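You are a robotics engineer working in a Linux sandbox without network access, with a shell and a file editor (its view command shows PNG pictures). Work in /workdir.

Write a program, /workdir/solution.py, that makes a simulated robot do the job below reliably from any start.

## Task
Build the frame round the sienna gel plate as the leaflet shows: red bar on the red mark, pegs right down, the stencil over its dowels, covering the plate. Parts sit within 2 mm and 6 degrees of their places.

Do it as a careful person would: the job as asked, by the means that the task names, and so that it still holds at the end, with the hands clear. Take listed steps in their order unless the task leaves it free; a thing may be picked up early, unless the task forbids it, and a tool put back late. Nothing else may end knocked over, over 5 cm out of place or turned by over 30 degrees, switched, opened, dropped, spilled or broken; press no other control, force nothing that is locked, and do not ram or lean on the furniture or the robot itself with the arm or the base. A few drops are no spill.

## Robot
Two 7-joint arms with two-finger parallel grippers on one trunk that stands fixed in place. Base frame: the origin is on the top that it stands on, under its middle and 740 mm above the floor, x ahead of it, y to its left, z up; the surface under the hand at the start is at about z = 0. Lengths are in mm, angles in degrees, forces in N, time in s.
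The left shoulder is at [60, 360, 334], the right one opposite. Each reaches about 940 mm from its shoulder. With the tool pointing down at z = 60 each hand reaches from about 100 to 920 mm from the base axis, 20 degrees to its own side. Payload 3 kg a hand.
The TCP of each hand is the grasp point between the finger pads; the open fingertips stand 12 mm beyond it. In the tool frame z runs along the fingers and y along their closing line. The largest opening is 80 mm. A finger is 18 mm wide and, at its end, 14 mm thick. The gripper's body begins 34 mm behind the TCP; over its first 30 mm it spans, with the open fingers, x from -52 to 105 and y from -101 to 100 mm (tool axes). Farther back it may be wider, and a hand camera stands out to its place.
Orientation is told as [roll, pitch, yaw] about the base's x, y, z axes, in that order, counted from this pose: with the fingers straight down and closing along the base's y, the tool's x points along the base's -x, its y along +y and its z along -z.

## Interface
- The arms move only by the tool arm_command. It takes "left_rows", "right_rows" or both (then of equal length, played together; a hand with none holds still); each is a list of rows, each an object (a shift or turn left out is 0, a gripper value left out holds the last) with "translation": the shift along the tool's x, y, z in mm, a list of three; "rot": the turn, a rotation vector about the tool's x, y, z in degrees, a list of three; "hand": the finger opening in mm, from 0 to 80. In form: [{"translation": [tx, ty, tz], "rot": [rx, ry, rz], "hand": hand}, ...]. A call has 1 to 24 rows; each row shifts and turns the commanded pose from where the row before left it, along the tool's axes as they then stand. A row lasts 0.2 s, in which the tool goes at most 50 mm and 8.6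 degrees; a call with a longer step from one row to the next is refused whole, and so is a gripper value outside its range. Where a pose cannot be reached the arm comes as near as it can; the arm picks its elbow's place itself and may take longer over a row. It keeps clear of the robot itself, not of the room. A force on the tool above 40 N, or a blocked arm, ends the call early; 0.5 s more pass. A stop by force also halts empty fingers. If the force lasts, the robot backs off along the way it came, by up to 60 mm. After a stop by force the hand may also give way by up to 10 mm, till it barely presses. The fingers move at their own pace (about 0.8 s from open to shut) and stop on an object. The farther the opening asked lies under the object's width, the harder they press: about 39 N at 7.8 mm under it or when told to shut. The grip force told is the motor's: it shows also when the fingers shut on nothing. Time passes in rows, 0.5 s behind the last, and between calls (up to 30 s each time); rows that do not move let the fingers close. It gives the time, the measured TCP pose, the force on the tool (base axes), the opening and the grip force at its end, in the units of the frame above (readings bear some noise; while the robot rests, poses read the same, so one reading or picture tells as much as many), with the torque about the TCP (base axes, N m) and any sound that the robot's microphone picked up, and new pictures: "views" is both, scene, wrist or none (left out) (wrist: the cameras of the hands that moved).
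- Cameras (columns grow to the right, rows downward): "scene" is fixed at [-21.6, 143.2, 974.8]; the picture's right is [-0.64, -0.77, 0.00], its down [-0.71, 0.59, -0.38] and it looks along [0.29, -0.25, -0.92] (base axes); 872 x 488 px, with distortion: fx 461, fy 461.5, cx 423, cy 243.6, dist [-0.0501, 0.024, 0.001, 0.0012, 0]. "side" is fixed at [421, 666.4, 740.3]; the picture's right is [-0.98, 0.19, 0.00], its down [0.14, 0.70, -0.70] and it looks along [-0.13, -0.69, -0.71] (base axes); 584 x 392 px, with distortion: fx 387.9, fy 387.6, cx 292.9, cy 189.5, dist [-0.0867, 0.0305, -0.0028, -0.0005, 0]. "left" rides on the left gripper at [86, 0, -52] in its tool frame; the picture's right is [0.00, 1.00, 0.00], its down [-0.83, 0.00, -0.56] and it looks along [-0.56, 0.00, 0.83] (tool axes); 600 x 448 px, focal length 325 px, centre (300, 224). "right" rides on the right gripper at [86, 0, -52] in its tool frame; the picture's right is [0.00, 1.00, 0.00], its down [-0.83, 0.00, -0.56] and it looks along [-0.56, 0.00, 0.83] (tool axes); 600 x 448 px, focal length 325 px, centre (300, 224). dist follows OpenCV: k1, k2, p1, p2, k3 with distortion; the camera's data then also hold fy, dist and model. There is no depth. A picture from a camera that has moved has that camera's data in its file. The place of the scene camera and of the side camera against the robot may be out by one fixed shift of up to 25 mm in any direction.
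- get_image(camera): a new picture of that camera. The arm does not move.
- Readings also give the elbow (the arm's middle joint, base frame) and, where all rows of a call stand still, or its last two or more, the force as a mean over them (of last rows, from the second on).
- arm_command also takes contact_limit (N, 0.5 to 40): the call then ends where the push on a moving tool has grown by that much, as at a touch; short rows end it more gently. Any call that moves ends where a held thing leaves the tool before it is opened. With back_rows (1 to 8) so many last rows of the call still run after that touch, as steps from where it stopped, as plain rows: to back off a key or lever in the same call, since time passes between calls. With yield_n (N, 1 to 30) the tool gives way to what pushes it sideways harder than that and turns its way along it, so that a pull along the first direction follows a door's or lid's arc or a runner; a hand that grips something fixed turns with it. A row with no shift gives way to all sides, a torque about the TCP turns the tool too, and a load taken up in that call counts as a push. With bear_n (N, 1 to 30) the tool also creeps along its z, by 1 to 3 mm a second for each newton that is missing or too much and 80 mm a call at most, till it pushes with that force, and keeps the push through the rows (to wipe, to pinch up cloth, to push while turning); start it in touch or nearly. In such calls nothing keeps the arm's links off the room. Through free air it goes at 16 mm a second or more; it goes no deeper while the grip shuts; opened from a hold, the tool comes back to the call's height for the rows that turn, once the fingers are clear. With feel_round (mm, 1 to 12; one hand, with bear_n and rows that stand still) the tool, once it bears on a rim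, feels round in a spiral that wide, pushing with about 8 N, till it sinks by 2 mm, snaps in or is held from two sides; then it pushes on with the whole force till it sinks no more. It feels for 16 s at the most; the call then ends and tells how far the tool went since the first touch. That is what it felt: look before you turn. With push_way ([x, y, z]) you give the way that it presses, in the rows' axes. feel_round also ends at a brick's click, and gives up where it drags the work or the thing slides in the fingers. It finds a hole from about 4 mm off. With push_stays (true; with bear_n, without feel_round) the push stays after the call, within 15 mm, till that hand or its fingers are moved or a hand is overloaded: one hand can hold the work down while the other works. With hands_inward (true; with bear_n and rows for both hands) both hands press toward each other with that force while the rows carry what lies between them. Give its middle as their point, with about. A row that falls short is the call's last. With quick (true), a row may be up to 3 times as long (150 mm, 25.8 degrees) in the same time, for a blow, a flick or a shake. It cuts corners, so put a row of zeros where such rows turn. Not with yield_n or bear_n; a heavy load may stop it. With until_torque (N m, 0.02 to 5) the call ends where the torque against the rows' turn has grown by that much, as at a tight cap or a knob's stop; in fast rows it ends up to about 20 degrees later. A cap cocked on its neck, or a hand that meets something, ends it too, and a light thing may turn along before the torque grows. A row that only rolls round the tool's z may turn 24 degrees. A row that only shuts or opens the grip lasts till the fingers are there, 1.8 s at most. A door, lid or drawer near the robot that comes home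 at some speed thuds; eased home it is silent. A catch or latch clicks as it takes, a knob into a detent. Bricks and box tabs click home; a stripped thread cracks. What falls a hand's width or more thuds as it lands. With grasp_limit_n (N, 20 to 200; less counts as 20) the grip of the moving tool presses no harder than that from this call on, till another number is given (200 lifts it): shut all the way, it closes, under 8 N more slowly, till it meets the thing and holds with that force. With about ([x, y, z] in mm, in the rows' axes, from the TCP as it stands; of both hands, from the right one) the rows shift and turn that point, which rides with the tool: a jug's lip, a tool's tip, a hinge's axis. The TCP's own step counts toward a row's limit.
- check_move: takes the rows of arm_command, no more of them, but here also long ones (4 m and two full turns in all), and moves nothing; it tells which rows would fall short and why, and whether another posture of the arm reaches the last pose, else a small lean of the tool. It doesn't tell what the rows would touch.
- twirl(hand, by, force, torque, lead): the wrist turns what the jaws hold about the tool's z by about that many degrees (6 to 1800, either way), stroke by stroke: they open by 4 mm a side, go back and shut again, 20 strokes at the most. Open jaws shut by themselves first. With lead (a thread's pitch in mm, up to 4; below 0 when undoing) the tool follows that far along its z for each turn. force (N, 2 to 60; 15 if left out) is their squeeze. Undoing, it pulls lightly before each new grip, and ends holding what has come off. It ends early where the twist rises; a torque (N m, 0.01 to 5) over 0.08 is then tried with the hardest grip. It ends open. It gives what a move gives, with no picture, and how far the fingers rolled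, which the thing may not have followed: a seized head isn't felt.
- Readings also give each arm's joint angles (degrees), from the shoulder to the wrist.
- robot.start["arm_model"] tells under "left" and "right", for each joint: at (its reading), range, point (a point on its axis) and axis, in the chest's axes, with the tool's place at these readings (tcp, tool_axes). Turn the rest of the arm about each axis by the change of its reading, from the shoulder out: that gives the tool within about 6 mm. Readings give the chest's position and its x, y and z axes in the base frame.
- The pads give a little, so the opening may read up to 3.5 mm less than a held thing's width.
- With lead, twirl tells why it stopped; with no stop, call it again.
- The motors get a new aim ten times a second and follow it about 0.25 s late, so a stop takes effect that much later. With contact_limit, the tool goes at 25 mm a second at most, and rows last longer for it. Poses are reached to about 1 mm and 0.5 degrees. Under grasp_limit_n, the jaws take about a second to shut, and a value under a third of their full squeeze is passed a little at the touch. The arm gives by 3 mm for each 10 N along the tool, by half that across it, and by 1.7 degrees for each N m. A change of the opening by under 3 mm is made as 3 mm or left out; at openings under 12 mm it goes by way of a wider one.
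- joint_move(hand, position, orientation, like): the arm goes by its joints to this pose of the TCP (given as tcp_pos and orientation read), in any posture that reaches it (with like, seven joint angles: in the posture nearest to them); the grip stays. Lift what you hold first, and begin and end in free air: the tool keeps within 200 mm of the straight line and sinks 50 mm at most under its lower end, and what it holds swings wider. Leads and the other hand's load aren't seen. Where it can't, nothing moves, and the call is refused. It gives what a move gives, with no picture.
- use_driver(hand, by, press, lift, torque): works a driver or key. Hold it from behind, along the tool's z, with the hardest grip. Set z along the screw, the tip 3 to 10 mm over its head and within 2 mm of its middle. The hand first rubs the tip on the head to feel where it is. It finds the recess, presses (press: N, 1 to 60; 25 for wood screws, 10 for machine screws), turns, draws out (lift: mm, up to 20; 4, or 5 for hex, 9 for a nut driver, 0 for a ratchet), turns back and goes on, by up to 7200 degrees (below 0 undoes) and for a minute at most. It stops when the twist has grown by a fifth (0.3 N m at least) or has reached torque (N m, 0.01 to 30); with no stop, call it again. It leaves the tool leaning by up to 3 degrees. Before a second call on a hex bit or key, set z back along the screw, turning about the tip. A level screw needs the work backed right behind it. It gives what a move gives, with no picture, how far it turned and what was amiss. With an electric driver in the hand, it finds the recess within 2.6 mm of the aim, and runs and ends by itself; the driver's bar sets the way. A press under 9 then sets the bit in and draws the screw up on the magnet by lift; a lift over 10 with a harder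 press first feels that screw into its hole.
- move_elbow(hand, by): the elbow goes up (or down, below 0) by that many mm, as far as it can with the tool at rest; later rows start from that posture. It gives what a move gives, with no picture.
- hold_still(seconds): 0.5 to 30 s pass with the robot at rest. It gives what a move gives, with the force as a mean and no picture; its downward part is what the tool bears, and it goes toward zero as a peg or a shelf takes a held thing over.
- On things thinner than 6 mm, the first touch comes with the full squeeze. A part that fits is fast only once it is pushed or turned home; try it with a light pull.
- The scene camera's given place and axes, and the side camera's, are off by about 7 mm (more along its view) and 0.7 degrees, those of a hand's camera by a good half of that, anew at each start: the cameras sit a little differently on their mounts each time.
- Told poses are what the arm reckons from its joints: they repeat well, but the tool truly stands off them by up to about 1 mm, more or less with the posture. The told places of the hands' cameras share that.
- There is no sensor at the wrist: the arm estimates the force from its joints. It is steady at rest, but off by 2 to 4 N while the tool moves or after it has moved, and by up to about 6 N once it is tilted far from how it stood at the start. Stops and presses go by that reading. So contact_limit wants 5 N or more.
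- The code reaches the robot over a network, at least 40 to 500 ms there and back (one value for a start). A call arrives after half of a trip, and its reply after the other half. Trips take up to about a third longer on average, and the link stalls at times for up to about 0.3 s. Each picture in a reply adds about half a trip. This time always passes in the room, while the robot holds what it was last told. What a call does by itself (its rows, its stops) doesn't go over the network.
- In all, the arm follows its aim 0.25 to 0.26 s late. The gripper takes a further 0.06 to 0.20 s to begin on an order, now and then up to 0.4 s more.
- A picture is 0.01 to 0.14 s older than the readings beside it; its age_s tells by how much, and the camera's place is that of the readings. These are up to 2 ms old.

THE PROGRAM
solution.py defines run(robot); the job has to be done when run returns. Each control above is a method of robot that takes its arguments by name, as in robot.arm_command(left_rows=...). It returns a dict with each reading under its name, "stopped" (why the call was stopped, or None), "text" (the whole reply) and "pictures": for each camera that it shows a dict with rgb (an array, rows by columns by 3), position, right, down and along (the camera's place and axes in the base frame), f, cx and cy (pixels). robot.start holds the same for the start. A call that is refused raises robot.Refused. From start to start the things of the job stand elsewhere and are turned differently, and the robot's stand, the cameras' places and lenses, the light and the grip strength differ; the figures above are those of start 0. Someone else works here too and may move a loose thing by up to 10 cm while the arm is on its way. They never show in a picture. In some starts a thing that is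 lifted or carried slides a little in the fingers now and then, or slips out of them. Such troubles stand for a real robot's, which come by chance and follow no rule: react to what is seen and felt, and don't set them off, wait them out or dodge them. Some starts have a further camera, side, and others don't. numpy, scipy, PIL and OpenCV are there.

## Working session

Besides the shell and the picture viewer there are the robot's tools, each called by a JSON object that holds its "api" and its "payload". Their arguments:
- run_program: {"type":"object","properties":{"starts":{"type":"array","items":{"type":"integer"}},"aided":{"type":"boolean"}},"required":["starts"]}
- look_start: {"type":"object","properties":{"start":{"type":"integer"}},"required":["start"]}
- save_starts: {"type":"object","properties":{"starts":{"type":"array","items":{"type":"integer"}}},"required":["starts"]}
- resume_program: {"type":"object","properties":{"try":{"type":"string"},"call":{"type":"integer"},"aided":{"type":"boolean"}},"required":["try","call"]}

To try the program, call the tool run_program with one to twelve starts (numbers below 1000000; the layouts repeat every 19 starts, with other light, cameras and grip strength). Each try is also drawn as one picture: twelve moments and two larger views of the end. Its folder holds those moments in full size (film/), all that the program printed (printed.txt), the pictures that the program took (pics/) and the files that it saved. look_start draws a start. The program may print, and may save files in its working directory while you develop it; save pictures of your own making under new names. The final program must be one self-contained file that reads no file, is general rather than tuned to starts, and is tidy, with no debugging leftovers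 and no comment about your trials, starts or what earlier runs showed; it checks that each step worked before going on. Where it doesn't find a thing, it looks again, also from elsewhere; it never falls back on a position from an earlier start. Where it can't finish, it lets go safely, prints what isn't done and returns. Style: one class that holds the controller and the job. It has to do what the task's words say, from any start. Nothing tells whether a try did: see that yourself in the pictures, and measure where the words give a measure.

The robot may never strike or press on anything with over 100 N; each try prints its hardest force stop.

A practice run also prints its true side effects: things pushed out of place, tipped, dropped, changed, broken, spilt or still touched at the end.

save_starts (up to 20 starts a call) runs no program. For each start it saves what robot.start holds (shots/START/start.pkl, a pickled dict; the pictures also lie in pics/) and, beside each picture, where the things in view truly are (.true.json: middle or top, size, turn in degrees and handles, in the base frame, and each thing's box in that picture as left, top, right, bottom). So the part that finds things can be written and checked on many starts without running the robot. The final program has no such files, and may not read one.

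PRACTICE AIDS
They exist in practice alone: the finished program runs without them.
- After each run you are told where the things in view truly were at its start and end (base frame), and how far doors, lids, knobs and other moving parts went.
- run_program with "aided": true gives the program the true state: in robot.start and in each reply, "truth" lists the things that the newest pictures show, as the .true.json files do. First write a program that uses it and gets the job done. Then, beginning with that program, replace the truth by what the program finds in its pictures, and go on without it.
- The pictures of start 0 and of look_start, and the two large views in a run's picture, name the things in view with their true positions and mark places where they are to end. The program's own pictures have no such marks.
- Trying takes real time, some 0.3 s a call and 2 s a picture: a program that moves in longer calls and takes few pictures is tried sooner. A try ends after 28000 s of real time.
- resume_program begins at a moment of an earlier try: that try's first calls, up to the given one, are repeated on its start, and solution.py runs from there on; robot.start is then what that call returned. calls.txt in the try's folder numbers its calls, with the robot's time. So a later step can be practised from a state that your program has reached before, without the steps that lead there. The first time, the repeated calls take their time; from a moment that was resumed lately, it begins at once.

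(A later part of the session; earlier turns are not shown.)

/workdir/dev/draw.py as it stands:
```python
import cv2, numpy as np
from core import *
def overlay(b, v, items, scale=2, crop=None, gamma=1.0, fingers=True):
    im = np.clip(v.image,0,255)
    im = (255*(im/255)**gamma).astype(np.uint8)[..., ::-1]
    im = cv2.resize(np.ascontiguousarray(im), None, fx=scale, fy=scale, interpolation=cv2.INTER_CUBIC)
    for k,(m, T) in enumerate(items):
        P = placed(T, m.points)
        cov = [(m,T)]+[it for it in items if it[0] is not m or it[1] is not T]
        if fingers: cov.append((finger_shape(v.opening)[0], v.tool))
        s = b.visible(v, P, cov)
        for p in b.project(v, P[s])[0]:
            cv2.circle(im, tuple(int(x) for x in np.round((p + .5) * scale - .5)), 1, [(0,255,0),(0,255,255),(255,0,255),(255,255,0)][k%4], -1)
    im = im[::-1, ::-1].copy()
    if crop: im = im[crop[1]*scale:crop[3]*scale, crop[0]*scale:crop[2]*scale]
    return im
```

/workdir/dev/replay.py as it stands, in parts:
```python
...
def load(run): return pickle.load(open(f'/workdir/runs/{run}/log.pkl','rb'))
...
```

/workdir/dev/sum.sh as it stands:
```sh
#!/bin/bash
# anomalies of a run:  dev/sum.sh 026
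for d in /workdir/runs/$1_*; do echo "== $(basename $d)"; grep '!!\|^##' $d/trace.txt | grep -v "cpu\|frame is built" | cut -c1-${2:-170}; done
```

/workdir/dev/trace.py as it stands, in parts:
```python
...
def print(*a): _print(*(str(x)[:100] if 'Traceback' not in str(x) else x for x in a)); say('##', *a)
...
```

{"api": "run_program", "payload": {"starts": [112,113,114,115,116,117,118,119,120,121,122,123], "aided": true}}

```text
start 112: the program ran to its end; ended at 795 s after 396 calls; force stops 0; side effects: none; picture: runs/048_start112/film.png
truly, at the start (base frame, mm): dark side bar middle [385.0, 83.0, 22.0], turned -88.0 degrees; dark side bar middle [385.0, -267.0, 22.0], turned -92.0 degrees; pale front bar middle [385.0, -327.0, 20.0], turned 1.0 degrees; red back bar middle [421.0, -392.0, 20.0], turned -12.0 degrees; yellow peg middle [245.0, -267.0, 30.0], turned -90.0 degrees; yellow peg middle [245.0, -317.0, 30.0], turned -90.0 degrees; yellow peg middle [245.0, -367.0, 30.0], turned -90.0 degrees; yellow peg middle [245.0, -417.0, 30.0], turned -90.0 degrees; register dowel middle [150.0, 58.0, 18.0], turned 111.0 degrees; register dowel middle [187.0, 163.0, 18.0], turned 167.0 degrees; framed pebble stencil middle [425.0, 232.0, 19.0], turned 65.0 degrees; frame leaflet middle [620.0, -92.0, 133.0], turned -90.0 degrees; teal t-shirt middle [329.0, -596.0, 32.0], its own corners (two of the hem, then the upper outer ends) [[242.0, -603.0, 2.0], [314.0, -591.0, 1.0], [374.0, -694.0, 1.0], [270.0, -520.0, 1.0]], the middle of its top edge [416.0, -619.0, 2.0], 21% lying open; frame project board middle [355.0, -92.0, 16.0], turned -90.0 degrees
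truly, at the end (base frame, mm): dark side bar middle [320.0, -3.0, 31.0], turned -90.0 degrees; dark side bar middle [321.0, -183.0, 31.0], turned -90.0 degrees; pale front bar middle [257.0, -93.0, 32.0], turned 90.0 degrees; red back bar middle [384.0, -93.0, 32.0], turned 90.0 degrees; yellow peg middle [384.0, -3.0, 34.0], turned -91.0 degrees; yellow peg middle [257.0, -183.0, 34.0], turned -89.0 degrees; yellow peg middle [256.0, -3.0, 34.0], turned -105.0 degrees; yellow peg middle [385.0, -183.0, 34.0], turned -90.0 degrees; register dowel middle [384.0, -133.0, 42.0], turned 111.0 degrees; register dowel middle [385.0, -54.0, 42.0], turned 168.0 degrees; framed pebble stencil middle [338.0, -93.0, 47.0], turned -90.0 degrees; teal t-shirt middle [329.0, -596.0, 32.0], its own corners (two of the hem, then the upper outer ends) [[242.0, -603.0, 2.0], [314.0, -591.0, 1.0], [374.0, -694.0, 1.0], [270.0, -520.0, 1.0]], the middle of its top edge [416.0, -619.0, 2.0], 21% lying open; spotted cloth middle [332.0, 421.0, 15.0], its own corners [[468.0, 491.0, 1.0], [253.0, 501.0, 1.0], [205.0, 343.0, 1.0], [448.0, 353.0, 2.0]], 38% lying open
The frame is built.
cpu 31 s

start 113: the program ran to its end; ended at 815 s after 451 calls; force stops 0; side effects: none; picture: runs/048_start113/film.png
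truly, at the start (base frame, mm): dark side bar middle [385.0, 183.0, 22.0], turned -88.0 degrees; dark side bar middle [385.0, -167.0, 22.0], turned -92.0 degrees; pale front bar middle [385.0, -227.0, 20.0], turned 1.0 degrees; red back bar middle [431.0, -327.0, 20.0], turned 7.0 degrees; yellow peg middle [245.0, -167.0, 30.0], turned -90.0 degrees; yellow peg middle [245.0, -217.0, 30.0], turned -90.0 degrees; yellow peg middle [245.0, -267.0, 30.0], turned -90.0 degrees; yellow peg middle [245.0, -317.0, 30.0], turned -90.0 degrees; register dowel middle [254.0, 163.0, 30.0], turned 104.0 degrees; register dowel middle [185.0, 268.0, 6.0], turned -89.0 degrees; framed pebble stencil middle [393.0, 297.0, 19.0], turned -89.0 degrees; frame leaflet middle [620.0, 8.0, 133.0], turned -90.0 degrees; frame project board middle [355.0, 8.0, 16.0], turned -90.0 degrees; gel plate base middle [320.0, 8.0, 26.0], turned -90.0 degrees; teal t-shirt middle [329.0, -496.0, 32.0], its own corners (two of the hem, then the upper outer ends) [[242.0, -503.0, 2.0], [314.0, -491.0, 1.0], [374.0, -594.0, 1.0], [270.0, -420.0, 1.0]], the middle of its top edge [416.0, -519.0, 2.0], 21% lying open
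truly, at the end (base frame, mm): dark side bar middle [320.0, 97.0, 31.0], turned -90.0 degrees; dark side bar middle [320.0, -83.0, 31.0], turned -90.0 degrees; pale front bar middle [256.0, 7.0, 32.0], turned 90.0 degrees; red back bar middle [384.0, 7.0, 32.0], turned 90.0 degrees; yellow peg middle [384.0, 97.0, 34.0], turned -98.0 degrees; yellow peg middle [256.0, -83.0, 34.0], turned -90.0 degrees; yellow peg middle [256.0, 97.0, 34.0], turned -91.0 degrees; yellow peg middle [384.0, -83.0, 34.0], turned -90.0 degrees; register dowel middle [384.0, -32.0, 42.0], turned 103.0 degrees; register dowel middle [384.0, 47.0, 42.0], turned 168.0 degrees; framed pebble stencil middle [337.0, 7.0, 47.0], turned -90.0 degrees; teal t-shirt middle [329.0, -496.0, 32.0], its own corners (two of the hem, then the upper outer ends) [[242.0, -503.0, 2.0], [314.0, -491.0, 1.0], [374.0, -594.0, 1.0], [270.0, -420.0, 1.0]], the middle of its top edge [416.0, -519.0, 2.0], 21% lying open; spotted cloth middle [332.0, 521.0, 15.0], its own corners [[468.0, 591.0, 1.0], [253.0, 601.0, 1.0], [205.0, 443.0, 1.0], [448.0, 453.0, 2.0]], 38% lying open
The frame is built.
cpu 33 s

start 114: the program ran to its end; ended at 869 s after 402 calls; force stops 0; side effects: none; picture: runs/048_start114/film.png
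truly, at the start (base frame, mm): dark side bar middle [385.0, 183.0, 22.0], turned -88.0 degrees; dark side bar middle [385.0, -167.0, 22.0], turned -92.0 degrees; pale front bar middle [385.0, -227.0, 20.0], turned 1.0 degrees; red back bar middle [385.0, -287.0, 20.0], turned -1.0 degrees; yellow peg middle [245.0, -167.0, 30.0], turned -90.0 degrees; yellow peg middle [245.0, -217.0, 30.0], turned -90.0 degrees; yellow peg middle [245.0, -267.0, 30.0], turned -90.0 degrees; yellow peg middle [245.0, -317.0, 30.0], turned -90.0 degrees; register dowel middle [232.0, 155.0, 30.0], turned 81.0 degrees; register dowel middle [245.0, 258.0, 30.0], turned -90.0 degrees; framed pebble stencil middle [351.0, 309.0, 19.0], turned -145.0 degrees; frame leaflet middle [620.0, 8.0, 133.0], turned -90.0 degrees; frame project board middle [355.0, 8.0, 16.0], turned -90.0 degrees; gel plate base middle [320.0, 8.0, 26.0], turned -90.0 degrees; teal t-shirt middle [329.0, -496.0, 32.0], its own corners (two of the hem, then the upper outer ends) [[242.0, -503.0, 2.0], [314.0, -491.0, 1.0], [374.0, -594.0, 1.0], [270.0, -420.0, 1.0]], the middle of its top edge [416.0, -519.0, 2.0], 21% lying open
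truly, at the end (base frame, mm): dark side bar middle [319.0, 98.0, 31.0], turned -90.0 degrees; dark side bar middle [319.0, -82.0, 31.0], turned -90.0 degrees; pale front bar middle [255.0, 8.0, 32.0], turned 90.0 degrees; red back bar middle [383.0, 7.0, 32.0], turned 90.0 degrees; yellow peg middle [383.0, 98.0, 34.0], turned -78.0 degrees; yellow peg middle [256.0, -82.0, 34.0], turned -90.0 degrees; yellow peg middle [255.0, 98.0, 34.0], turned -75.0 degrees; yellow peg middle [383.0, -83.0, 34.0], turned -90.0 degrees; register dowel middle [383.0, -32.0, 42.0], turned 72.0 degrees; register dowel middle [383.0, 48.0, 42.0], turned -87.0 degrees; framed pebble stencil middle [336.0, 7.0, 47.0], turned -90.0 degrees; teal t-shirt middle [329.0, -496.0, 32.0], its own corners (two of the hem, then the upper outer ends) [[242.0, -503.0, 2.0], [314.0, -491.0, 1.0], [374.0, -594.0, 1.0], [270.0, -420.0, 1.0]], the middle of its top edge [416.0, -519.0, 2.0], 21% lying open; spotted cloth middle [332.0, 521.0, 15.0], its own corners [[468.0, 591.0, 1.0], [253.0, 601.0, 1.0], [205.0, 443.0, 1.0], [448.0, 453.0, 2.0]], 38% lying open
Fitting a peg: stopped in row 20 (left hand): the held thing left the tool; the commanded pose is no
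Fitting a dowel: stopped in row 9 (right hand): the held thing left the tool; the commanded pose is 
The frame is built.
cpu 33 s

start 115: the program ran to its end; ended at 667 s after 387 calls; force stops 0; side effects: none; picture: runs/048_start115/film.png
truly, at the start (base frame, mm): dark side bar middle [385.0, 83.0, 22.0], turned -88.0 degrees; dark side bar middle [385.0, -267.0, 22.0], turned -92.0 degrees; pale front bar middle [385.0, -327.0, 20.0], turned 1.0 degrees; red back bar middle [385.0, -387.0, 20.0], turned -1.0 degrees; yellow peg middle [245.0, -267.0, 30.0], turned -90.0 degrees; yellow peg middle [245.0, -317.0, 30.0], turned -90.0 degrees; yellow peg middle [245.0, -367.0, 30.0], turned -90.0 degrees; yellow peg middle [245.0, -417.0, 30.0], turned -90.0 degrees; register dowel middle [168.0, 52.0, 18.0], turned 78.0 degrees; register dowel middle [150.0, 188.0, 18.0], turned 4.0 degrees; framed pebble stencil middle [344.0, 220.0, 19.0], turned -35.0 degrees; frame leaflet middle [620.0, -92.0, 133.0], turned -90.0 degrees; frame project board middle [355.0, -92.0, 16.0], turned -90.0 degrees; gel plate base middle [320.0, -92.0, 26.0], turned -90.0 degrees; teal t-shirt middle [329.0, -596.0, 32.0], its own corners (two of the hem, then the upper outer ends) [[241.0, -604.0, 2.0], [314.0, -591.0, 1.0], [374.0, -694.0, 1.0], [270.0, -520.0, 1.0]], the middle of its top edge [416.0, -619.0, 2.0], 21% lying open
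truly, at the end (base frame, mm): dark side bar middle [319.0, -3.0, 31.0], turned -90.0 degrees; dark side bar middle [319.0, -183.0, 31.0], turned -90.0 degrees; pale front bar middle [255.0, -93.0, 32.0], turned 90.0 degrees; red back bar middle [383.0, -93.0, 32.0], turned 90.0 degrees; yellow peg middle [383.0, -3.0, 34.0], turned -90.0 degrees; yellow peg middle [255.0, -183.0, 34.0], turned -90.0 degrees; yellow peg middle [255.0, -3.0, 34.0], turned -105.0 degrees; yellow peg middle [383.0, -183.0, 34.0], turned -90.0 degrees; register dowel middle [383.0, -134.0, 42.0], turned 81.0 degrees; register dowel middle [383.0, -54.0, 42.0], turned 6.0 degrees; framed pebble stencil middle [336.0, -94.0, 47.0], turned -90.0 degrees; teal t-shirt middle [329.0, -596.0, 32.0], its own corners (two of the hem, then the upper outer ends) [[241.0, -604.0, 2.0], [314.0, -591.0, 1.0], [374.0, -694.0, 1.0], [270.0, -520.0, 1.0]], the middle of its top edge [416.0, -619.0, 2.0], 21% lying open; spotted cloth middle [332.0, 421.0, 15.0], its own corners [[468.0, 491.0, 1.0], [253.0, 501.0, 1.0], [205.0, 343.0, 1.0], [448.0, 353.0, 2.0]], 38% lying open
The frame is built.
cpu 31 s

start 116: the program ran to its end; ended at 742 s after 385 calls; force stops 0; side effects: none; picture: runs/048_start116/film.png
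truly, at the start (base frame, mm): dark side bar middle [385.0, 183.0, 22.0], turned -88.0 degrees; dark side bar middle [358.0, -173.0, 22.0], turned 85.0 degrees; pale front bar middle [385.0, -227.0, 20.0], turned 1.0 degrees; red back bar middle [383.0, -320.0, 20.0], turned -22.0 degrees; yellow peg middle [245.0, -167.0, 30.0], turned -90.0 degrees; yellow peg middle [245.0, -217.0, 30.0], turned -90.0 degrees; yellow peg middle [245.0, -267.0, 30.0], turned -90.0 degrees; yellow peg middle [245.0, -317.0, 30.0], turned -90.0 degrees; register dowel middle [245.0, 198.0, 30.0], turned -90.0 degrees; register dowel middle [288.0, 304.0, 30.0], turned 9.0 degrees; framed pebble stencil middle [410.0, 287.0, 19.0], turned 77.0 degrees; frame leaflet middle [619.0, -3.0, 133.0], turned -91.0 degrees; frame project board middle [355.0, 8.0, 16.0], turned -90.0 degrees
truly, at the end (base frame, mm): dark side bar middle [320.0, 98.0, 31.0], turned -90.0 degrees; dark side bar middle [320.0, -82.0, 31.0], turned 90.0 degrees; pale front bar middle [256.0, 8.0, 32.0], turned 90.0 degrees; red back bar middle [384.0, 8.0, 32.0], turned -90.0 degrees; yellow peg middle [384.0, 98.0, 34.0], turned -96.0 degrees; yellow peg middle [256.0, -83.0, 34.0], turned -90.0 degrees; yellow peg middle [256.0, 98.0, 34.0], turned -77.0 degrees; yellow peg middle [384.0, -82.0, 34.0], turned -90.0 degrees; register dowel middle [384.0, -33.0, 43.0], turned -88.0 degrees; register dowel middle [384.0, 48.0, 42.0], turned 5.0 degrees; framed pebble stencil middle [337.0, 7.0, 47.0], turned -90.0 degrees; teal t-shirt middle [329.0, -496.0, 32.0], its own corners (two of the hem, then the upper outer ends) [[241.0, -504.0, 2.0], [314.0, -491.0, 1.0], [374.0, -594.0, 1.0], [270.0, -420.0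, 1.0]], the middle of its top edge [416.0, -519.0, 2.0], 21% lying open; spotted cloth middle [332.0, 521.0, 15.0], its own corners [[468.0, 591.0, 1.0], [253.0, 601.0, 1.0], [205.0, 443.0, 1.0], [448.0, 453.0, 2.0]], 38% lying open
Fitting a side bar: the side bar is not where it was seen
The frame is built.
cpu 34 s

start 117: the program ran to its end; ended at 718 s after 371 calls; force stops 0; side effects: none; picture: runs/048_start117/film.png
truly, at the start (base frame, mm): dark side bar middle [385.0, 183.0, 22.0], turned -88.0 degrees; dark side bar middle [385.0, -167.0, 22.0], turned -92.0 degrees; pale front bar middle [385.0, -227.0, 20.0], turned 1.0 degrees; red back bar middle [385.0, -287.0, 20.0], turned -1.0 degrees; yellow peg middle [245.0, -167.0, 30.0], turned -90.0 degrees; yellow peg middle [245.0, -217.0, 30.0], turned -90.0 degrees; yellow peg middle [245.0, -267.0, 30.0], turned -90.0 degrees; yellow peg middle [245.0, -317.0, 30.0], turned -90.0 degrees; register dowel middle [206.0, 153.0, 30.0], turned 176.0 degrees; register dowel middle [219.0, 264.0, 30.0], turned -11.0 degrees; framed pebble stencil middle [422.0, 298.0, 19.0], turned -49.0 degrees; frame leaflet middle [620.0, 8.0, 133.0], turned -90.0 degrees; frame project board middle [355.0, 8.0, 16.0], turned -90.0 degrees; gel plate base middle [320.0, 8.0, 26.0], turned -90.0 degrees; teal t-shirt middle [329.0, -496.0, 32.0], its own corners (two of the hem, then the upper outer ends) [[241.0, -504.0, 2.0], [314.0, -491.0, 1.0], [374.0, -594.0, 1.0], [270.0, -420.0, 1.0]], the middle of its top edge [416.0, -519.0, 2.0], 21% lying open; spotted cloth middle [332.0, 521.0, 15.0], its own corners [[468.0, 591.0, 1.0], [253.0, 601.0, 1.0], [205.0, 443.0, 1.0], [448.0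, 453.0, 2.0]], 38% lying open
truly, at the end (base frame, mm): dark side bar middle [320.0, 98.0, 31.0], turned -90.0 degrees; dark side bar middle [321.0, -83.0, 31.0], turned -90.0 degrees; pale front bar middle [257.0, 8.0, 32.0], turned 90.0 degrees; red back bar middle [385.0, 8.0, 32.0], turned 90.0 degrees; yellow peg middle [384.0, 98.0, 34.0], turned -90.0 degrees; yellow peg middle [256.0, -82.0, 34.0], turned -90.0 degrees; yellow peg middle [256.0, 97.0, 34.0], turned -90.0 degrees; yellow peg middle [385.0, -82.0, 34.0], turned -90.0 degrees; register dowel middle [384.0, -32.0, 42.0], turned 180.0 degrees; register dowel middle [385.0, 48.0, 42.0], turned -8.0 degrees; framed pebble stencil middle [337.0, 7.0, 47.0], turned -90.0 degrees; teal t-shirt middle [329.0, -496.0, 32.0], its own corners (two of the hem, then the upper outer ends) [[241.0, -504.0, 2.0], [314.0, -491.0, 1.0], [374.0, -594.0, 1.0], [270.0, -420.0, 1.0]], the middle of its top edge [416.0, -519.0, 2.0], 21% lying open; spotted cloth middle [332.0, 521.0, 15.0], its own corners [[468.0, 591.0, 1.0], [253.0, 601.0, 1.0], [205.0, 443.0, 1.0], [448.0, 453.0, 2.0]], 38% lying open
The frame is built.
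cpu 30 s

start 118: the program ran to its end; ended at 982 s after 425 calls; force stops 0; side effects: none; picture: runs/048_start118/film.png
truly, at the start (base frame, mm): dark side bar middle [385.0, 183.0, 22.0], turned -88.0 degrees; dark side bar middle [385.0, -167.0, 22.0], turned -92.0 degrees; pale front bar middle [385.0, -227.0, 20.0], turned 1.0 degrees; red back bar middle [421.0, -318.0, 20.0], turned 149.0 degrees; yellow peg middle [245.0, -167.0, 30.0], turned -90.0 degrees; yellow peg middle [245.0, -217.0, 30.0], turned -90.0 degrees; yellow peg middle [245.0, -267.0, 30.0], turned -90.0 degrees; yellow peg middle [245.0, -317.0, 30.0], turned -90.0 degrees; register dowel middle [170.0, 147.0, 18.0], turned -137.0 degrees; register dowel middle [258.0, 301.0, 30.0], turned -134.0 degrees; framed pebble stencil middle [430.0, 303.0, 19.0], turned 15.0 degrees; frame leaflet middle [620.0, 8.0, 133.0], turned -90.0 degrees; gel plate base middle [320.0, 8.0, 26.0], turned -90.0 degrees; frame project board middle [355.0, 8.0, 16.0], turned -90.0 degrees
truly, at the end (base frame, mm): dark side bar middle [319.0, 97.0, 31.0], turned -90.0 degrees; dark side bar middle [320.0, -83.0, 31.0], turned -90.0 degrees; pale front bar middle [255.0, 7.0, 32.0], turned -90.0 degrees; red back bar middle [383.0, 8.0, 32.0], turned 90.0 degrees; yellow peg middle [384.0, 97.0, 34.0], turned -94.0 degrees; yellow peg middle [255.0, -83.0, 34.0], turned -90.0 degrees; yellow peg middle [255.0, 97.0, 34.0], turned -91.0 degrees; yellow peg middle [383.0, -82.0, 34.0], turned -90.0 degrees; register dowel middle [383.0, -33.0, 42.0], turned -136.0 degrees; register dowel middle [383.0, 47.0, 42.0], turned -134.0 degrees; framed pebble stencil middle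 [336.0, 8.0, 47.0], turned -90.0 degrees; teal t-shirt middle [329.0, -496.0, 32.0], its own corners (two of the hem, then the upper outer ends) [[241.0, -504.0, 2.0], [314.0, -491.0, 1.0], [374.0, -594.0, 1.0], [270.0, -420.0, 1.0]], the middle of its top edge [416.0, -519.0, 2.0], 21% lying open; spotted cloth middle [332.0, 521.0, 15.0], its own corners [[468.0, 591.0, 1.0], [253.0, 601.0, 1.0], [205.0, 443.0, 1.0], [448.0, 453.0, 2.0]], 38% lying open
Fitting a pale bar: stopped in row 4 (left hand): the held thing left the tool; the commanded pose i
Fitting a pale bar: stopped in row 4 (left hand): the held thing left the tool; the commanded pose i
Fitting a peg: stopped in row 22 (left hand): the held thing left the tool; the commanded pose is no
The frame is built.
cpu 66 s

start 119: the program ran to its end; ended at 780 s after 410 calls; force stops 0; side effects: none; picture: runs/048_start119/film.png
truly, at the start (base frame, mm): dark side bar middle [385.0, 183.0, 22.0], turned -88.0 degrees; dark side bar middle [385.0, -167.0, 22.0], turned -92.0 degrees; pale front bar middle [385.0, -227.0, 20.0], turned 1.0 degrees; red back bar middle [385.0, -287.0, 20.0], turned -1.0 degrees; yellow peg middle [245.0, -167.0, 30.0], turned -90.0 degrees; yellow peg middle [245.0, -217.0, 30.0], turned -90.0 degrees; yellow peg middle [245.0, -267.0, 30.0], turned -90.0 degrees; yellow peg middle [245.0, -317.0, 30.0], turned -90.0 degrees; register dowel middle [271.0, 203.0, 30.0], turned -175.0 degrees; register dowel middle [282.0, 299.0, 30.0], turned 34.0 degrees; framed pebble stencil middle [393.0, 297.0, 19.0], turned -89.0 degrees; frame leaflet middle [620.0, 8.0, 133.0], turned -90.0 degrees; frame project board middle [355.0, 8.0, 16.0],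 turned -90.0 degrees; gel plate base middle [320.0, 8.0, 26.0], turned -90.0 degrees; teal t-shirt middle [329.0, -496.0, 32.0], its own corners (two of the hem, then the upper outer ends) [[241.0, -504.0, 2.0], [314.0, -491.0, 1.0], [374.0, -594.0, 1.0], [270.0, -420.0, 1.0]], the middle of its top edge [416.0, -519.0, 2.0], 21% lying open
truly, at the end (base frame, mm): dark side bar middle [321.0, 98.0, 31.0], turned -90.0 degrees; dark side bar middle [321.0, -83.0, 31.0], turned -90.0 degrees; pale front bar middle [257.0, 8.0, 32.0], turned 90.0 degrees; red back bar middle [385.0, 7.0, 32.0], turned 90.0 degrees; yellow peg middle [385.0, 97.0, 34.0], turned -91.0 degrees; yellow peg middle [257.0, -83.0, 34.0], turned -90.0 degrees; yellow peg middle [257.0, 98.0, 34.0], turned -90.0 degrees; yellow peg middle [385.0, -83.0, 34.0], turned -90.0 degrees; register dowel middle [385.0, -32.0, 42.0], turned -173.0 degrees; register dowel middle [385.0, 47.0, 42.0], turned 31.0 degrees; framed pebble stencil middle [338.0, 7.0, 47.0], turned -90.0 degrees; teal t-shirt middle [329.0, -496.0, 32.0], its own corners (two of the hem, then the upper outer ends) [[241.0, -504.0, 2.0], [314.0, -491.0, 1.0], [374.0, -594.0, 1.0], [270.0, -420.0, 1.0]], the middle of its top edge [416.0, -519.0, 2.0], 21% lying open; spotted cloth middle [332.0, 521.0, 15.0], its own corners [[468.0, 591.0, 1.0], [253.0, 601.0, 1.0], [205.0, 443.0, 1.0], [448.0, 453.0, 2.0]], 38% lying open
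Fitting a red bar: stopped in row 5 (left hand): the force on the tool changed by as much as was ask
Fitting a red bar: the red bar is not where it was seen
The frame is built.
cpu 36 s

start 120: the program ran to its end; ended at 683 s after 375 calls; force stops 0; side effects: none; picture: runs/048_start120/film.png
truly, at the start (base frame, mm): dark side bar middle [383.0, 203.0, 22.0], turned 91.0 degrees; dark side bar middle [385.0, -167.0, 22.0], turned -92.0 degrees; pale front bar middle [385.0, -227.0, 20.0], turned 1.0 degrees; red back bar middle [385.0, -287.0, 20.0], turned -1.0 degrees; yellow peg middle [245.0, -167.0, 30.0], turned -90.0 degrees; yellow peg middle [245.0, -217.0, 30.0], turned -90.0 degrees; yellow peg middle [245.0, -267.0, 30.0], turned -90.0 degrees; yellow peg middle [245.0, -317.0, 30.0], turned -90.0 degrees; register dowel middle [263.0, 212.0, 30.0], turned 85.0 degrees; register dowel middle [245.0, 258.0, 30.0], turned -90.0 degrees; framed pebble stencil middle [397.0, 323.0, 19.0], turned 148.0 degrees; frame leaflet middle [620.0, 8.0, 133.0], turned -90.0 degrees; teal t-shirt middle [329.0, -496.0, 32.0], its own corners (two of the hem, then the upper outer ends) [[241.0, -504.0, 2.0], [314.0, -491.0, 1.0], [374.0, -594.0, 1.0], [270.0, -420.0, 1.0]], the middle of its top edge [416.0, -519.0, 2.0], 21% lying open
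truly, at the end (base frame, mm): dark side bar middle [320.0, 98.0, 31.0], turned 90.0 degrees; dark side bar middle [320.0, -82.0, 31.0], turned -90.0 degrees; pale front bar middle [256.0, 8.0, 32.0], turned 90.0 degrees; red back bar middle [384.0, 8.0, 32.0], turned 90.0 degrees; yellow peg middle [384.0, 97.0, 34.0], turned -94.0 degrees; yellow peg middle [256.0, -82.0, 34.0], turned -90.0 degrees; yellow peg middle [256.0, 98.0, 34.0], turned -91.0 degrees; yellow peg middle [384.0, -82.0, 34.0], turned -90.0 degrees; register dowel middle [384.0, -32.0, 42.0], turned 87.0 degrees; register dowel middle [384.0, 48.0, 42.0], turned -88.0 degrees; framed pebble stencil middle [337.0, 9.0, 47.0], turned -90.0 degrees; teal t-shirt middle [329.0, -496.0, 32.0], its own corners (two of the hem, then the upper outer ends) [[241.0, -504.0, 2.0], [314.0, -491.0, 1.0], [374.0, -594.0, 1.0], [270.0, -420.0, 1.0]], the middle of its top edge [416.0, -519.0, 2.0], 21% lying open; spotted cloth middle [332.0, 521.0, 15.0], its own corners [[468.0, 591.0, 1.0], [253.0, 601.0, 1.0], [205.0, 443.0, 1.0], [448.0, 453.0, 2.0]], 38% lying open
The frame is built.
cpu 30 s

start 121: the program ran to its end; ended at 868 s after 442 calls; force stops 0; side effects: none; picture: runs/048_start121/film.png
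truly, at the start (base frame, mm): dark side bar middle [370.0, 174.0, 22.0], turned -94.0 degrees; dark side bar middle [385.0, -167.0, 22.0], turned -92.0 degrees; pale front bar middle [385.0, -227.0, 20.0], turned 1.0 degrees; red back bar middle [385.0, -287.0, 20.0], turned -1.0 degrees; yellow peg middle [245.0, -167.0, 30.0], turned -90.0 degrees; yellow peg middle [245.0, -217.0, 30.0], turned -90.0 degrees; yellow peg middle [245.0, -267.0, 30.0], turned -90.0 degrees; yellow peg middle [245.0, -317.0, 30.0], turned -90.0 degrees; register dowel middle [187.0, 173.0, 6.0], turned -92.0 degrees; register dowel middle [187.0, 294.0, 18.0], turned -29.0 degrees; framed pebble stencil middle [393.0, 297.0, 19.0], turned -89.0 degrees; frame leaflet middle [620.0, 8.0, 133.0], turned -90.0 degrees; frame project board middle [355.0, 8.0, 16.0], turned -90.0 degrees
truly, at the end (base frame, mm): dark side bar middle [319.0, 98.0, 31.0], turned -90.0 degrees; dark side bar middle [320.0, -82.0, 31.0], turned -90.0 degrees; pale front bar middle [256.0, 8.0, 32.0], turned 90.0 degrees; red back bar middle [384.0, 8.0, 32.0], turned 90.0 degrees; yellow peg middle [383.0, 98.0, 34.0], turned -102.0 degrees; yellow peg middle [256.0, -83.0, 34.0], turned -90.0 degrees; yellow peg middle [255.0, 98.0, 34.0], turned -91.0 degrees; yellow peg middle [384.0, -82.0, 34.0], turned -90.0 degrees; register dowel middle [383.0, 48.0, 42.0], turned 34.0 degrees; register dowel middle [384.0, -32.0, 42.0], turned -28.0 degrees; framed pebble stencil middle [337.0, 7.0, 47.0], turned -89.0 degrees; teal t-shirt middle [329.0, -496.0, 32.0], its own corners (two of the hem, then the upper outer ends) [[241.0, -504.0, 2.0], [314.0, -491.0, 1.0], [374.0, -594.0, 1.0], [270.0,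 -420.0, 1.0]], the middle of its top edge [416.0, -519.0, 2.0], 21% lying open; spotted cloth middle [332.0, 521.0, 15.0], its own corners [[468.0, 591.0, 1.0], [253.0, 601.0, 1.0], [205.0, 443.0, 1.0], [448.0, 453.0, 2.0]], 38% lying open
Fitting a side bar: stopped in row 7 (right hand): the held thing left the tool; the commanded pose 
Fitting a peg: stopped in row 23 (left hand): the held thing left the tool; the commanded pose is no
The frame is built.
cpu 44 s

start 122: the program ran to its end; ended at 687 s after 374 calls; force stops 0; side effects: none; picture: runs/048_start122/film.png
truly, at the start (base frame, mm): dark side bar middle [381.0, 170.0, 22.0], turned -85.0 degrees; dark side bar middle [385.0, -167.0, 22.0], turned -92.0 degrees; pale front bar middle [385.0, -227.0, 20.0], turned 1.0 degrees; red back bar middle [401.0, -292.0, 20.0], turned 15.0 degrees; yellow peg middle [245.0, -167.0, 30.0], turned -90.0 degrees; yellow peg middle [245.0, -217.0, 30.0], turned -90.0 degrees; yellow peg middle [245.0, -267.0, 30.0], turned -90.0 degrees; yellow peg middle [245.0, -317.0, 30.0], turned -90.0 degrees; register dowel middle [158.0, 142.0, 18.0], turned -83.0 degrees; register dowel middle [188.0, 283.0, 18.0], turned 80.0 degrees; framed pebble stencil middle [356.0, 312.0, 19.0], turned -148.0 degrees; frame leaflet middle [620.0, 8.0, 133.0], turned -90.0 degrees
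truly, at the end (base frame, mm): dark side bar middle [320.0, 98.0, 31.0], turned -90.0 degrees; dark side bar middle [320.0, -82.0, 31.0], turned -90.0 degrees; pale front bar middle [256.0, 9.0, 32.0], turned 90.0 degrees; red back bar middle [384.0, 9.0, 32.0], turned 90.0 degrees; yellow peg middle [384.0, 98.0, 34.0], turned -90.0 degrees; yellow peg middle [255.0, -82.0, 34.0], turned -90.0 degrees; yellow peg middle [256.0, 99.0, 34.0], turned -76.0 degrees; yellow peg middle [383.0, -82.0, 34.0], turned -91.0 degrees; register dowel middle [384.0, -32.0, 43.0], turned -84.0 degrees; register dowel middle [384.0, 49.0, 42.0], turned 73.0 degrees; framed pebble stencil middle [337.0, 8.0, 47.0], turned -90.0 degrees; teal t-shirt middle [329.0, -496.0, 32.0], its own corners (two of the hem, then the upper outer ends) [[241.0, -504.0, 2.0], [314.0, -491.0, 1.0], [374.0, -594.0, 1.0], [270.0, -420.0, 1.0]], the middle of its top edge [416.0, -519.0, 2.0], 21% lying open; spotted cloth middle [332.0, 521.0, 15.0], its own corners [[468.0, 591.0, 1.0], [253.0, 601.0, 1.0], [205.0, 443.0, 1.0], [448.0, 453.0, 2.0]], 38% lying open
The frame is built.
cpu 29 s

start 123: the program ran to its end; ended at 758 s after 403 calls; force stops 0; side effects: none; picture: runs/048_start123/film.png
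truly, at the start (base frame, mm): dark side bar middle [385.0, 183.0, 22.0], turned -88.0 degrees; dark side bar middle [385.0, -167.0, 22.0], turned -92.0 degrees; pale front bar middle [385.0, -227.0, 20.0], turned 1.0 degrees; red back bar middle [385.0, -287.0, 20.0], turned -1.0 degrees; yellow peg middle [245.0, -167.0, 30.0], turned -90.0 degrees; yellow peg middle [245.0, -217.0, 30.0], turned -90.0 degrees; yellow peg middle [245.0, -267.0, 30.0], turned -90.0 degrees; yellow peg middle [245.0, -317.0, 30.0], turned -90.0 degrees; register dowel middle [195.0, 173.0, 18.0], turned -33.0 degrees; register dowel middle [289.0, 298.0, 30.0], turned 103.0 degrees; framed pebble stencil middle [413.0, 316.0, 19.0], turned -159.0 degrees; frame leaflet middle [620.0, 8.0, 133.0], turned -90.0 degrees; frame project board middle [355.0, 8.0, 16.0], turned -90.0 degrees; gel plate base middle [320.0, 8.0, 26.0], turned -90.0 degrees
truly, at the end (base frame, mm): dark side bar middle [320.0, 98.0, 31.0], turned -90.0 degrees; dark side bar middle [320.0, -82.0, 31.0], turned -90.0 degrees; pale front bar middle [256.0, 8.0, 32.0], turned 90.0 degrees; red back bar middle [384.0, 8.0, 32.0], turned 90.0 degrees; yellow peg middle [384.0, 98.0, 34.0], turned -90.0 degrees; yellow peg middle [256.0, -82.0, 34.0], turned -90.0 degrees; yellow peg middle [256.0, 98.0, 34.0], turned -91.0 degrees; yellow peg middle [384.0, -82.0, 34.0], turned -90.0 degrees; register dowel middle [384.0, -32.0, 42.0], turned -33.0 degrees; register dowel middle [384.0, 48.0, 42.0], turned 102.0 degrees; framed pebble stencil middle [336.0, 8.0, 47.0], turned -90.0 degrees; teal t-shirt middle [329.0, -496.0, 32.0], its own corners (two of the hem, then the upper outer ends) [[241.0,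 -504.0, 2.0], [314.0, -491.0, 1.0], [374.0, -594.0, 1.0], [270.0, -420.0, 1.0]], the middle of its top edge [416.0, -519.0, 2.0], 21% lying open; spotted cloth middle [332.0, 521.0, 15.0], its own corners [[468.0, 591.0, 1.0], [253.0, 601.0, 1.0], [205.0, 443.0, 1.0], [448.0, 453.0, 2.0]], 38% lying open
Fitting a side bar: stopped in row 4 (left hand): the force on the tool changed by as much as was as
Fitting a side bar: the side bar is not where it was seen
The frame is built.
cpu 42 s
```

```bash
cd /workdir; bash dev/sum.sh 048 190 | grep -v "^## \[stop\]"
```

```text
== 048_start112
 243  492s look_again: peg (247.9 -415.3 30.6|z 0.00 -0.00 1.00|x0) q0.66 ERR[2.9 1.7 0.6] t0/0 !!
 246  498s look_again: peg (247.8 -415.3 30.2|z 0.00 0.00 1.00|x0) q0.57 ERR[2.8 1.7 0.2] t0/0 !!
 252  508s fit_load: peg held (11.2 -0.1 20.9|z -0.49 0.01 -0.87|x49) w14.3 ERR[2.0 2.3 0.1] t1/1 !!
 261  522s push_down: short 24.3 off [0.6 0.1 24.3] !!
== 048_start113
 130  280s fit_load: peg held (3.2 -0.7 20.4|z 0.05 0.05 -1.00|x90) w14.4 ERR[0.6 4.5 3.8] t4/4 !!
 132  283s fit_load: peg held (3.3 -0.6 20.3|z 0.04 0.05 -1.00|x90) w14.4 ERR[0.2 4.9 4.9] t0/2 !!
 140  294s push_down: short 26.7 off [0.3 -0.4 26.7] !!
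 159  327s push_down: short 2.3 off [0.0 0.1 2.4] !!
 169  344s push_down: short 2.1 off [0.1 1.1 2.2] !!
 259  496s fit_load: peg held (-0.0 -0.4 20.5|z 0.01 0.02 -1.00|x60) w14.8 ERR[1.0 1.7 0.1] t1/1 !!
 320  597s plan: dowel (186.0 268.3 6.0|z 1.00 0.02 0.00|x1) -> none !!
 320  597s plan: dowel (186.0 268.3 6.0|z -1.00 -0.02 -0.00|x1) -> none !!
 398  719s measure: dowel err mean [-0.3 -0.3 1.7] max 1.8 base [320.4 7.4 23.8] ERR[0.1 0.1 -0.5] t1/1 !!
elbow y -419 j4 169 joint_moves 9 !!
== 048_start114
## Fitting a peg: stopped in row 20 (left hand): the held thing left the tool; the commanded pose is now the measured one
## Fitting a dowel: stopped in row 9 (right hand): the held thing left the tool; the commanded pose is now the measured one
== 048_start115
elbow y -375 j4 169 joint_moves 9 !!
== 048_start116
## Fitting a side bar: the side bar is not where it was seen
  26   62s recover: hover q0.17 (356.9 -169.1 21.4|z 0.00 0.00 1.00|x177) ERR[-58.1 -17.1 -0.6] t0/0 !!
== 048_start117
 103  235s fit_load: pale bar held (2.3 0.0 12.8|z -0.00 0.00 -1.00|x0) w19.0 ERR[-0.4 2.2 0.8] t0/0 !!
 129  291s fit_load: peg held (0.5 0.4 20.1|z -0.01 -0.01 -1.00|x75) w14.1 ERR[1.3 1.3 1.7] t1/1 !!
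 173  363s push_down: short 24.3 off [0.2 -0.4 24.3] !!
 237  478s fit_load: peg held (0.5 -0.2 20.8|z 0.02 0.00 -1.00|x60) w14.5 ERR[0.9 1.7 0.3] t0/0 !!
 307  602s look_again: dowel (221.2 262.5 30.8|z 0.00 -0.00 1.00|x-0) q0.58 ERR[2.2 -1.5 0.8] t0/0 !!
elbow y -350 j4 169 joint_moves 9 !!
== 048_start118
## Fitting a pale bar: stopped in row 4 (left hand): the held thing left the tool; the commanded pose is now the measured one
 114  308s refit_widely: q0.56->0.80 (380.0 -207.3 22.7|z 0.03 -0.10 0.99|x8) !!
 114  308s look_again: pale bar (380.0 -207.3 22.7|z 0.03 -0.10 0.99|x8) q0.56 ERR[5.0 1.7 2.7] t6/0 !!
## Fitting a pale bar: stopped in row 4 (left hand): the held thing left the tool; the commanded pose is now the measured one
## Fitting a peg: stopped in row 22 (left hand): the held thing left the tool; the commanded pose is now the measured one
elbow y -361 j4 169 joint_moves 15 !!
== 048_start119
## Fitting a red bar: stopped in row 5 (left hand): the force on the tool changed by as much as was asked; the commanded pose now lies on the row's line, as far along as the tool got
## Fitting a red bar: the red bar is not where it was seen
  81  180s recover: hover q0.27 (387.3 -285.1 21.0|z -0.00 -0.00 1.00|x178) ERR[-20.7 20.9 1.0] t0/0 !!
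 143  317s look_again: peg (246.4 -164.8 30.5|z 0.00 0.00 1.00|x0) q0.48 ERR[1.4 2.2 0.5] t0/0 !!
 150  329s fit_load: peg held (1.3 0.5 20.1|z 0.01 -0.01 -1.00|x75) w14.0 ERR[1.6 2.4 1.8] t1/1 !!
 158  340s push_down: short 25.2 off [0.9 -1.0 25.3] !!
 269  530s fit_load: peg held (1.6 0.0 19.2|z 0.01 0.00 -1.00|x60) w14.5 ERR[1.4 2.6 1.8] t0/0 !!
 277  542s push_down: short 26.1 off [0.0 -1.0 26.2] !!
elbow y -358 j4 169 joint_moves 11 !!
== 048_start120
elbow y -349 j4 170 joint_moves 8 !!
== 048_start121
## Fitting a side bar: stopped in row 7 (right hand): the held thing left the tool; the commanded pose is now the measured one
## Fitting a peg: stopped in row 23 (left hand): the held thing left the tool; the commanded pose is now the measured one
 346  700s look_again: dowel (189.2 172.5 6.0|z 1.00 -0.05 -0.00|x174) q0.53 ERR[2.2 -0.5 -0.0] t90/90 !!
elbow y -375 j4 169 joint_moves 13 !!
== 048_start122
== 048_start123
## Fitting a side bar: stopped in row 4 (left hand): the force on the tool changed by as much as was asked; the commanded pose now lies on the row's line, as far along as the tool got
## Fitting a side bar: the side bar is not where it was seen
  35   78s recover: hover q0.23 (385.1 -162.0 21.4|z -0.00 -0.00 1.00|x177) ERR[13.1 -23.0 -0.6] t0/0 !!
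 138  307s measure: pale bar err mean [-0.8 -0.5 8.1] max 8.4 base [320.3 7.4 23.7] ERR[0.7 -0.4 -0.1] t1/0 !!
 144  320s nudge: left pale bar side -1 !!
elbow y -350 j4 169 joint_moves 11 !!
```

```bash
cd /workdir; awk '$1>=92 && $1<=140 || /^##/' runs/048_start118/trace.txt | cut -c1-230 | sed -e 's/yell[^ ]* //g'
```

```text
  92  240s plan: pale bar (385.0 -227.3 20.1|z -0.00 -0.00 1.00|x1) -> left cost 0.8 open 38 grip (385.0 -227.3 33.1|z 0.00 0.00 -1.00|x1) put (256.9 7.8 45.5|z 0.00 -0.00 -1.00|x90)
  95  251s look_again: pale bar (384.5 -226.9 20.5|z 0.00 -0.00 1.00|x1) q0.82 ERR[-0.5 0.1 0.5] t0/0
  99  260s grasp: left w19.0 f43 held (-0.4 0.0 13.1|z -0.00 0.00 -1.00|x0)
## [stop] 101 stopped in row 4 (left hand): the held thing left the tool; the commanded pose is now the measured one
## Fitting a pale bar: stopped in row 4 (left hand): the held thing left the tool; the commanded pose is now the measured one
 103  267s recover: done
 108  279s note_parts: sten0.80(418,347,19) peg0.68(245,-317,30) peg0.60(245,-217,30) peg0.57(246,-167,30) peg0.54(245,-267,30) dowe0.59(170,147,18) dowe0.44(258,300,30) pale0.71(375,-210,22)
 111  299s plan: pale bar (375.0 -210.4 21.7|z -0.02 0.18 0.98|x8) -> left cost 0.7 open 38 grip (375.0 -210.4 34.7|z -0.00 -0.00 -1.00|x8) put (256.9 7.8 45.5|z -0.00 0.00 -1.00|x90)
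 114  308s refit_widely: q0.56->0.80 (380.0 -207.3 22.7|z 0.03 -0.10 0.99|x8) !!
 114  308s look_again: pale bar (380.0 -207.3 22.7|z 0.03 -0.10 0.99|x8) q0.56 ERR[5.0 1.7 2.7] t6/0 !!
 118  318s grasp: left w19.0 f42 held (0.3 0.0 13.2|z 0.01 -0.00 -1.00|x-0)
## [stop] 119 stopped in row 4 (left hand): the held thing left the tool; the commanded pose is now the measured one
## Fitting a pale bar: stopped in row 4 (left hand): the held thing left the tool; the commanded pose is now the measured one
 121  324s recover: done
 126  338s note_parts: sten0.80(418,347,19) peg0.68(245,-317,30) peg0.60(245,-217,30) peg0.57(246,-167,30) peg0.54(245,-267,30) dowe0.59(170,147,18) dowe0.44(258,300,30) pale0.68(375,-207,21)
 129  358s plan: pale bar (374.6 -206.9 21.0|z 0.00 -0.00 1.00|x7) -> left cost 1.2 open 38 grip (374.6 -206.9 34.0|z -0.00 -0.00 -1.00|x-173) put (256.9 7.8 45.5|z 0.00 -0.00 -1.00|x90)
 131  367s look_again: pale bar (373.3 -206.8 21.1|z 0.00 0.00 1.00|x7) q0.86 ERR[-0.7 -0.8 1.1] t0/0
 135  376s grasp: left w19.0 f43 held (-0.1 0.0 12.5|z 0.00 0.00 -1.00|x-180)
 139  386s fit_load: pale bar held (-0.1 0.0 12.6|z 0.01 0.00 -1.00|x0) w19.0 ERR[0.0 0.8 0.8] t0/0
## [stop] 162 stopped in row 22 (left hand): the held thing left the tool; the commanded pose is now the measured one
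## Fitting a peg: stopped in row 22 (left hand): the held thing left the tool; the commanded pose is now the measured one
## The frame is built.
## cpu 66 s
```

```bash
cd /workdir; cat runs/0{39,42,44,45,46,48}_*/printed.txt | grep -v "^cpu" | sed -e 's/in row [0-9]* ([a-z]* hand)//' | cut -c1-75 | sort | uniq -c | sort -rn; ls -d runs/0{39,42,44,45,46,48}_* | wc -l; python - <<'EOF'
import sys,glob; sys.path.insert(0,'/workdir/dev')
from replay import *
n=m=0
for d in sorted(glob.glob('/workdir/runs/048*')):
    for name,k,r in load(d.split('/')[-1]):
        if k.get('views')=='wrist':
            h='left' if 'left_rows' in k else 'right'
            if not any(k[h+'_rows']): n+=1; m+=h in r['pictures']
print('still-only looks',n,'with picture',m)
EOF
```

```text
     56 The frame is built.
      9 Fitting a side bar: the side bar is not where it was seen
      7 Fitting a side bar: no hand can take the side bar
      5 Fitting a side bar: the side bar rests otherwise than it seemed
      5 Fitting a side bar: stopped : the force on the tool changed by as much as w
      5 Fitting a peg: stopped : the held thing left the tool; the commanded pose i
      4 Fitting a pale bar: stopped : the held thing left the tool; the commanded p
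      3 Fitting a peg: the left arm did not get where it was sent
      3 Fitting a dowel: the red bar is not seen in its place
      2 Fitting a stencil: stopped : the held thing left the tool; the commanded po
      2 Fitting a side bar: stopped : the held thing left the tool; the commanded p
      2 Fitting a red bar: the red bar is not where it was seen
      2 Fitting a red bar: stopped : the force on the tool changed by as much as wa
      2 Fitting a peg: the peg is not where it was seen
      2 Fitting a peg: the peg is not seen in the fingers
      2 Fitting a dowel: stopped : the held thing left the tool; the commanded pose
      1 Not done: side bar, red bar, pale bar, peg, peg, peg, peg, dowel, dowel, st
      1 Fitting a side bar: stopped : the arm was blocked (forearm on something out
      1 Fitting a red bar: the red bar is not between the shut fingers
      1 Fitting a peg: the peg rests otherwise than it seemed
      1 Fitting a peg: the peg is not seen in its place
      1 Fitting a pale bar: the pale bar is not between the shut fingers
      1 Fitting a dowel: the dowel rests otherwise than it seemed
57
still-only looks 0 with picture 0
```

```bash
cd /workdir; python - <<'EOF'
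import sys,glob,os,collections; sys.path.insert(0,'/workdir/dev')
from replay import *
n=m=0; c=collections.Counter()
for d in sorted(glob.glob('/workdir/runs/04[2-6]*')+glob.glob('/workdir/runs/02[0-4]*')):
    if not os.path.exists(d+'/log.pkl'): continue
    for e in load(d.split('/')[-1]):
        if len(e)<3: continue
        name,k,r=e
        if k.get('views')=='wrist':
            h='left' if 'left_rows' in k else 'right'; c[len(k[h+'_rows'])]+=1
            if not any(k[h+'_rows']): n+=1; m+=h in r['pictures']
print('still-only looks',n,'with picture',m,sorted(c.items()))
EOF
```

```text
still-only looks 3 with picture 3 [(1, 3), (4, 819), (5, 663), (6, 137), (7, 199), (8, 3), (9, 26), (10, 39), (11, 6), (13, 21), (14, 1), (17, 3), (20, 1), (21, 14)]
```

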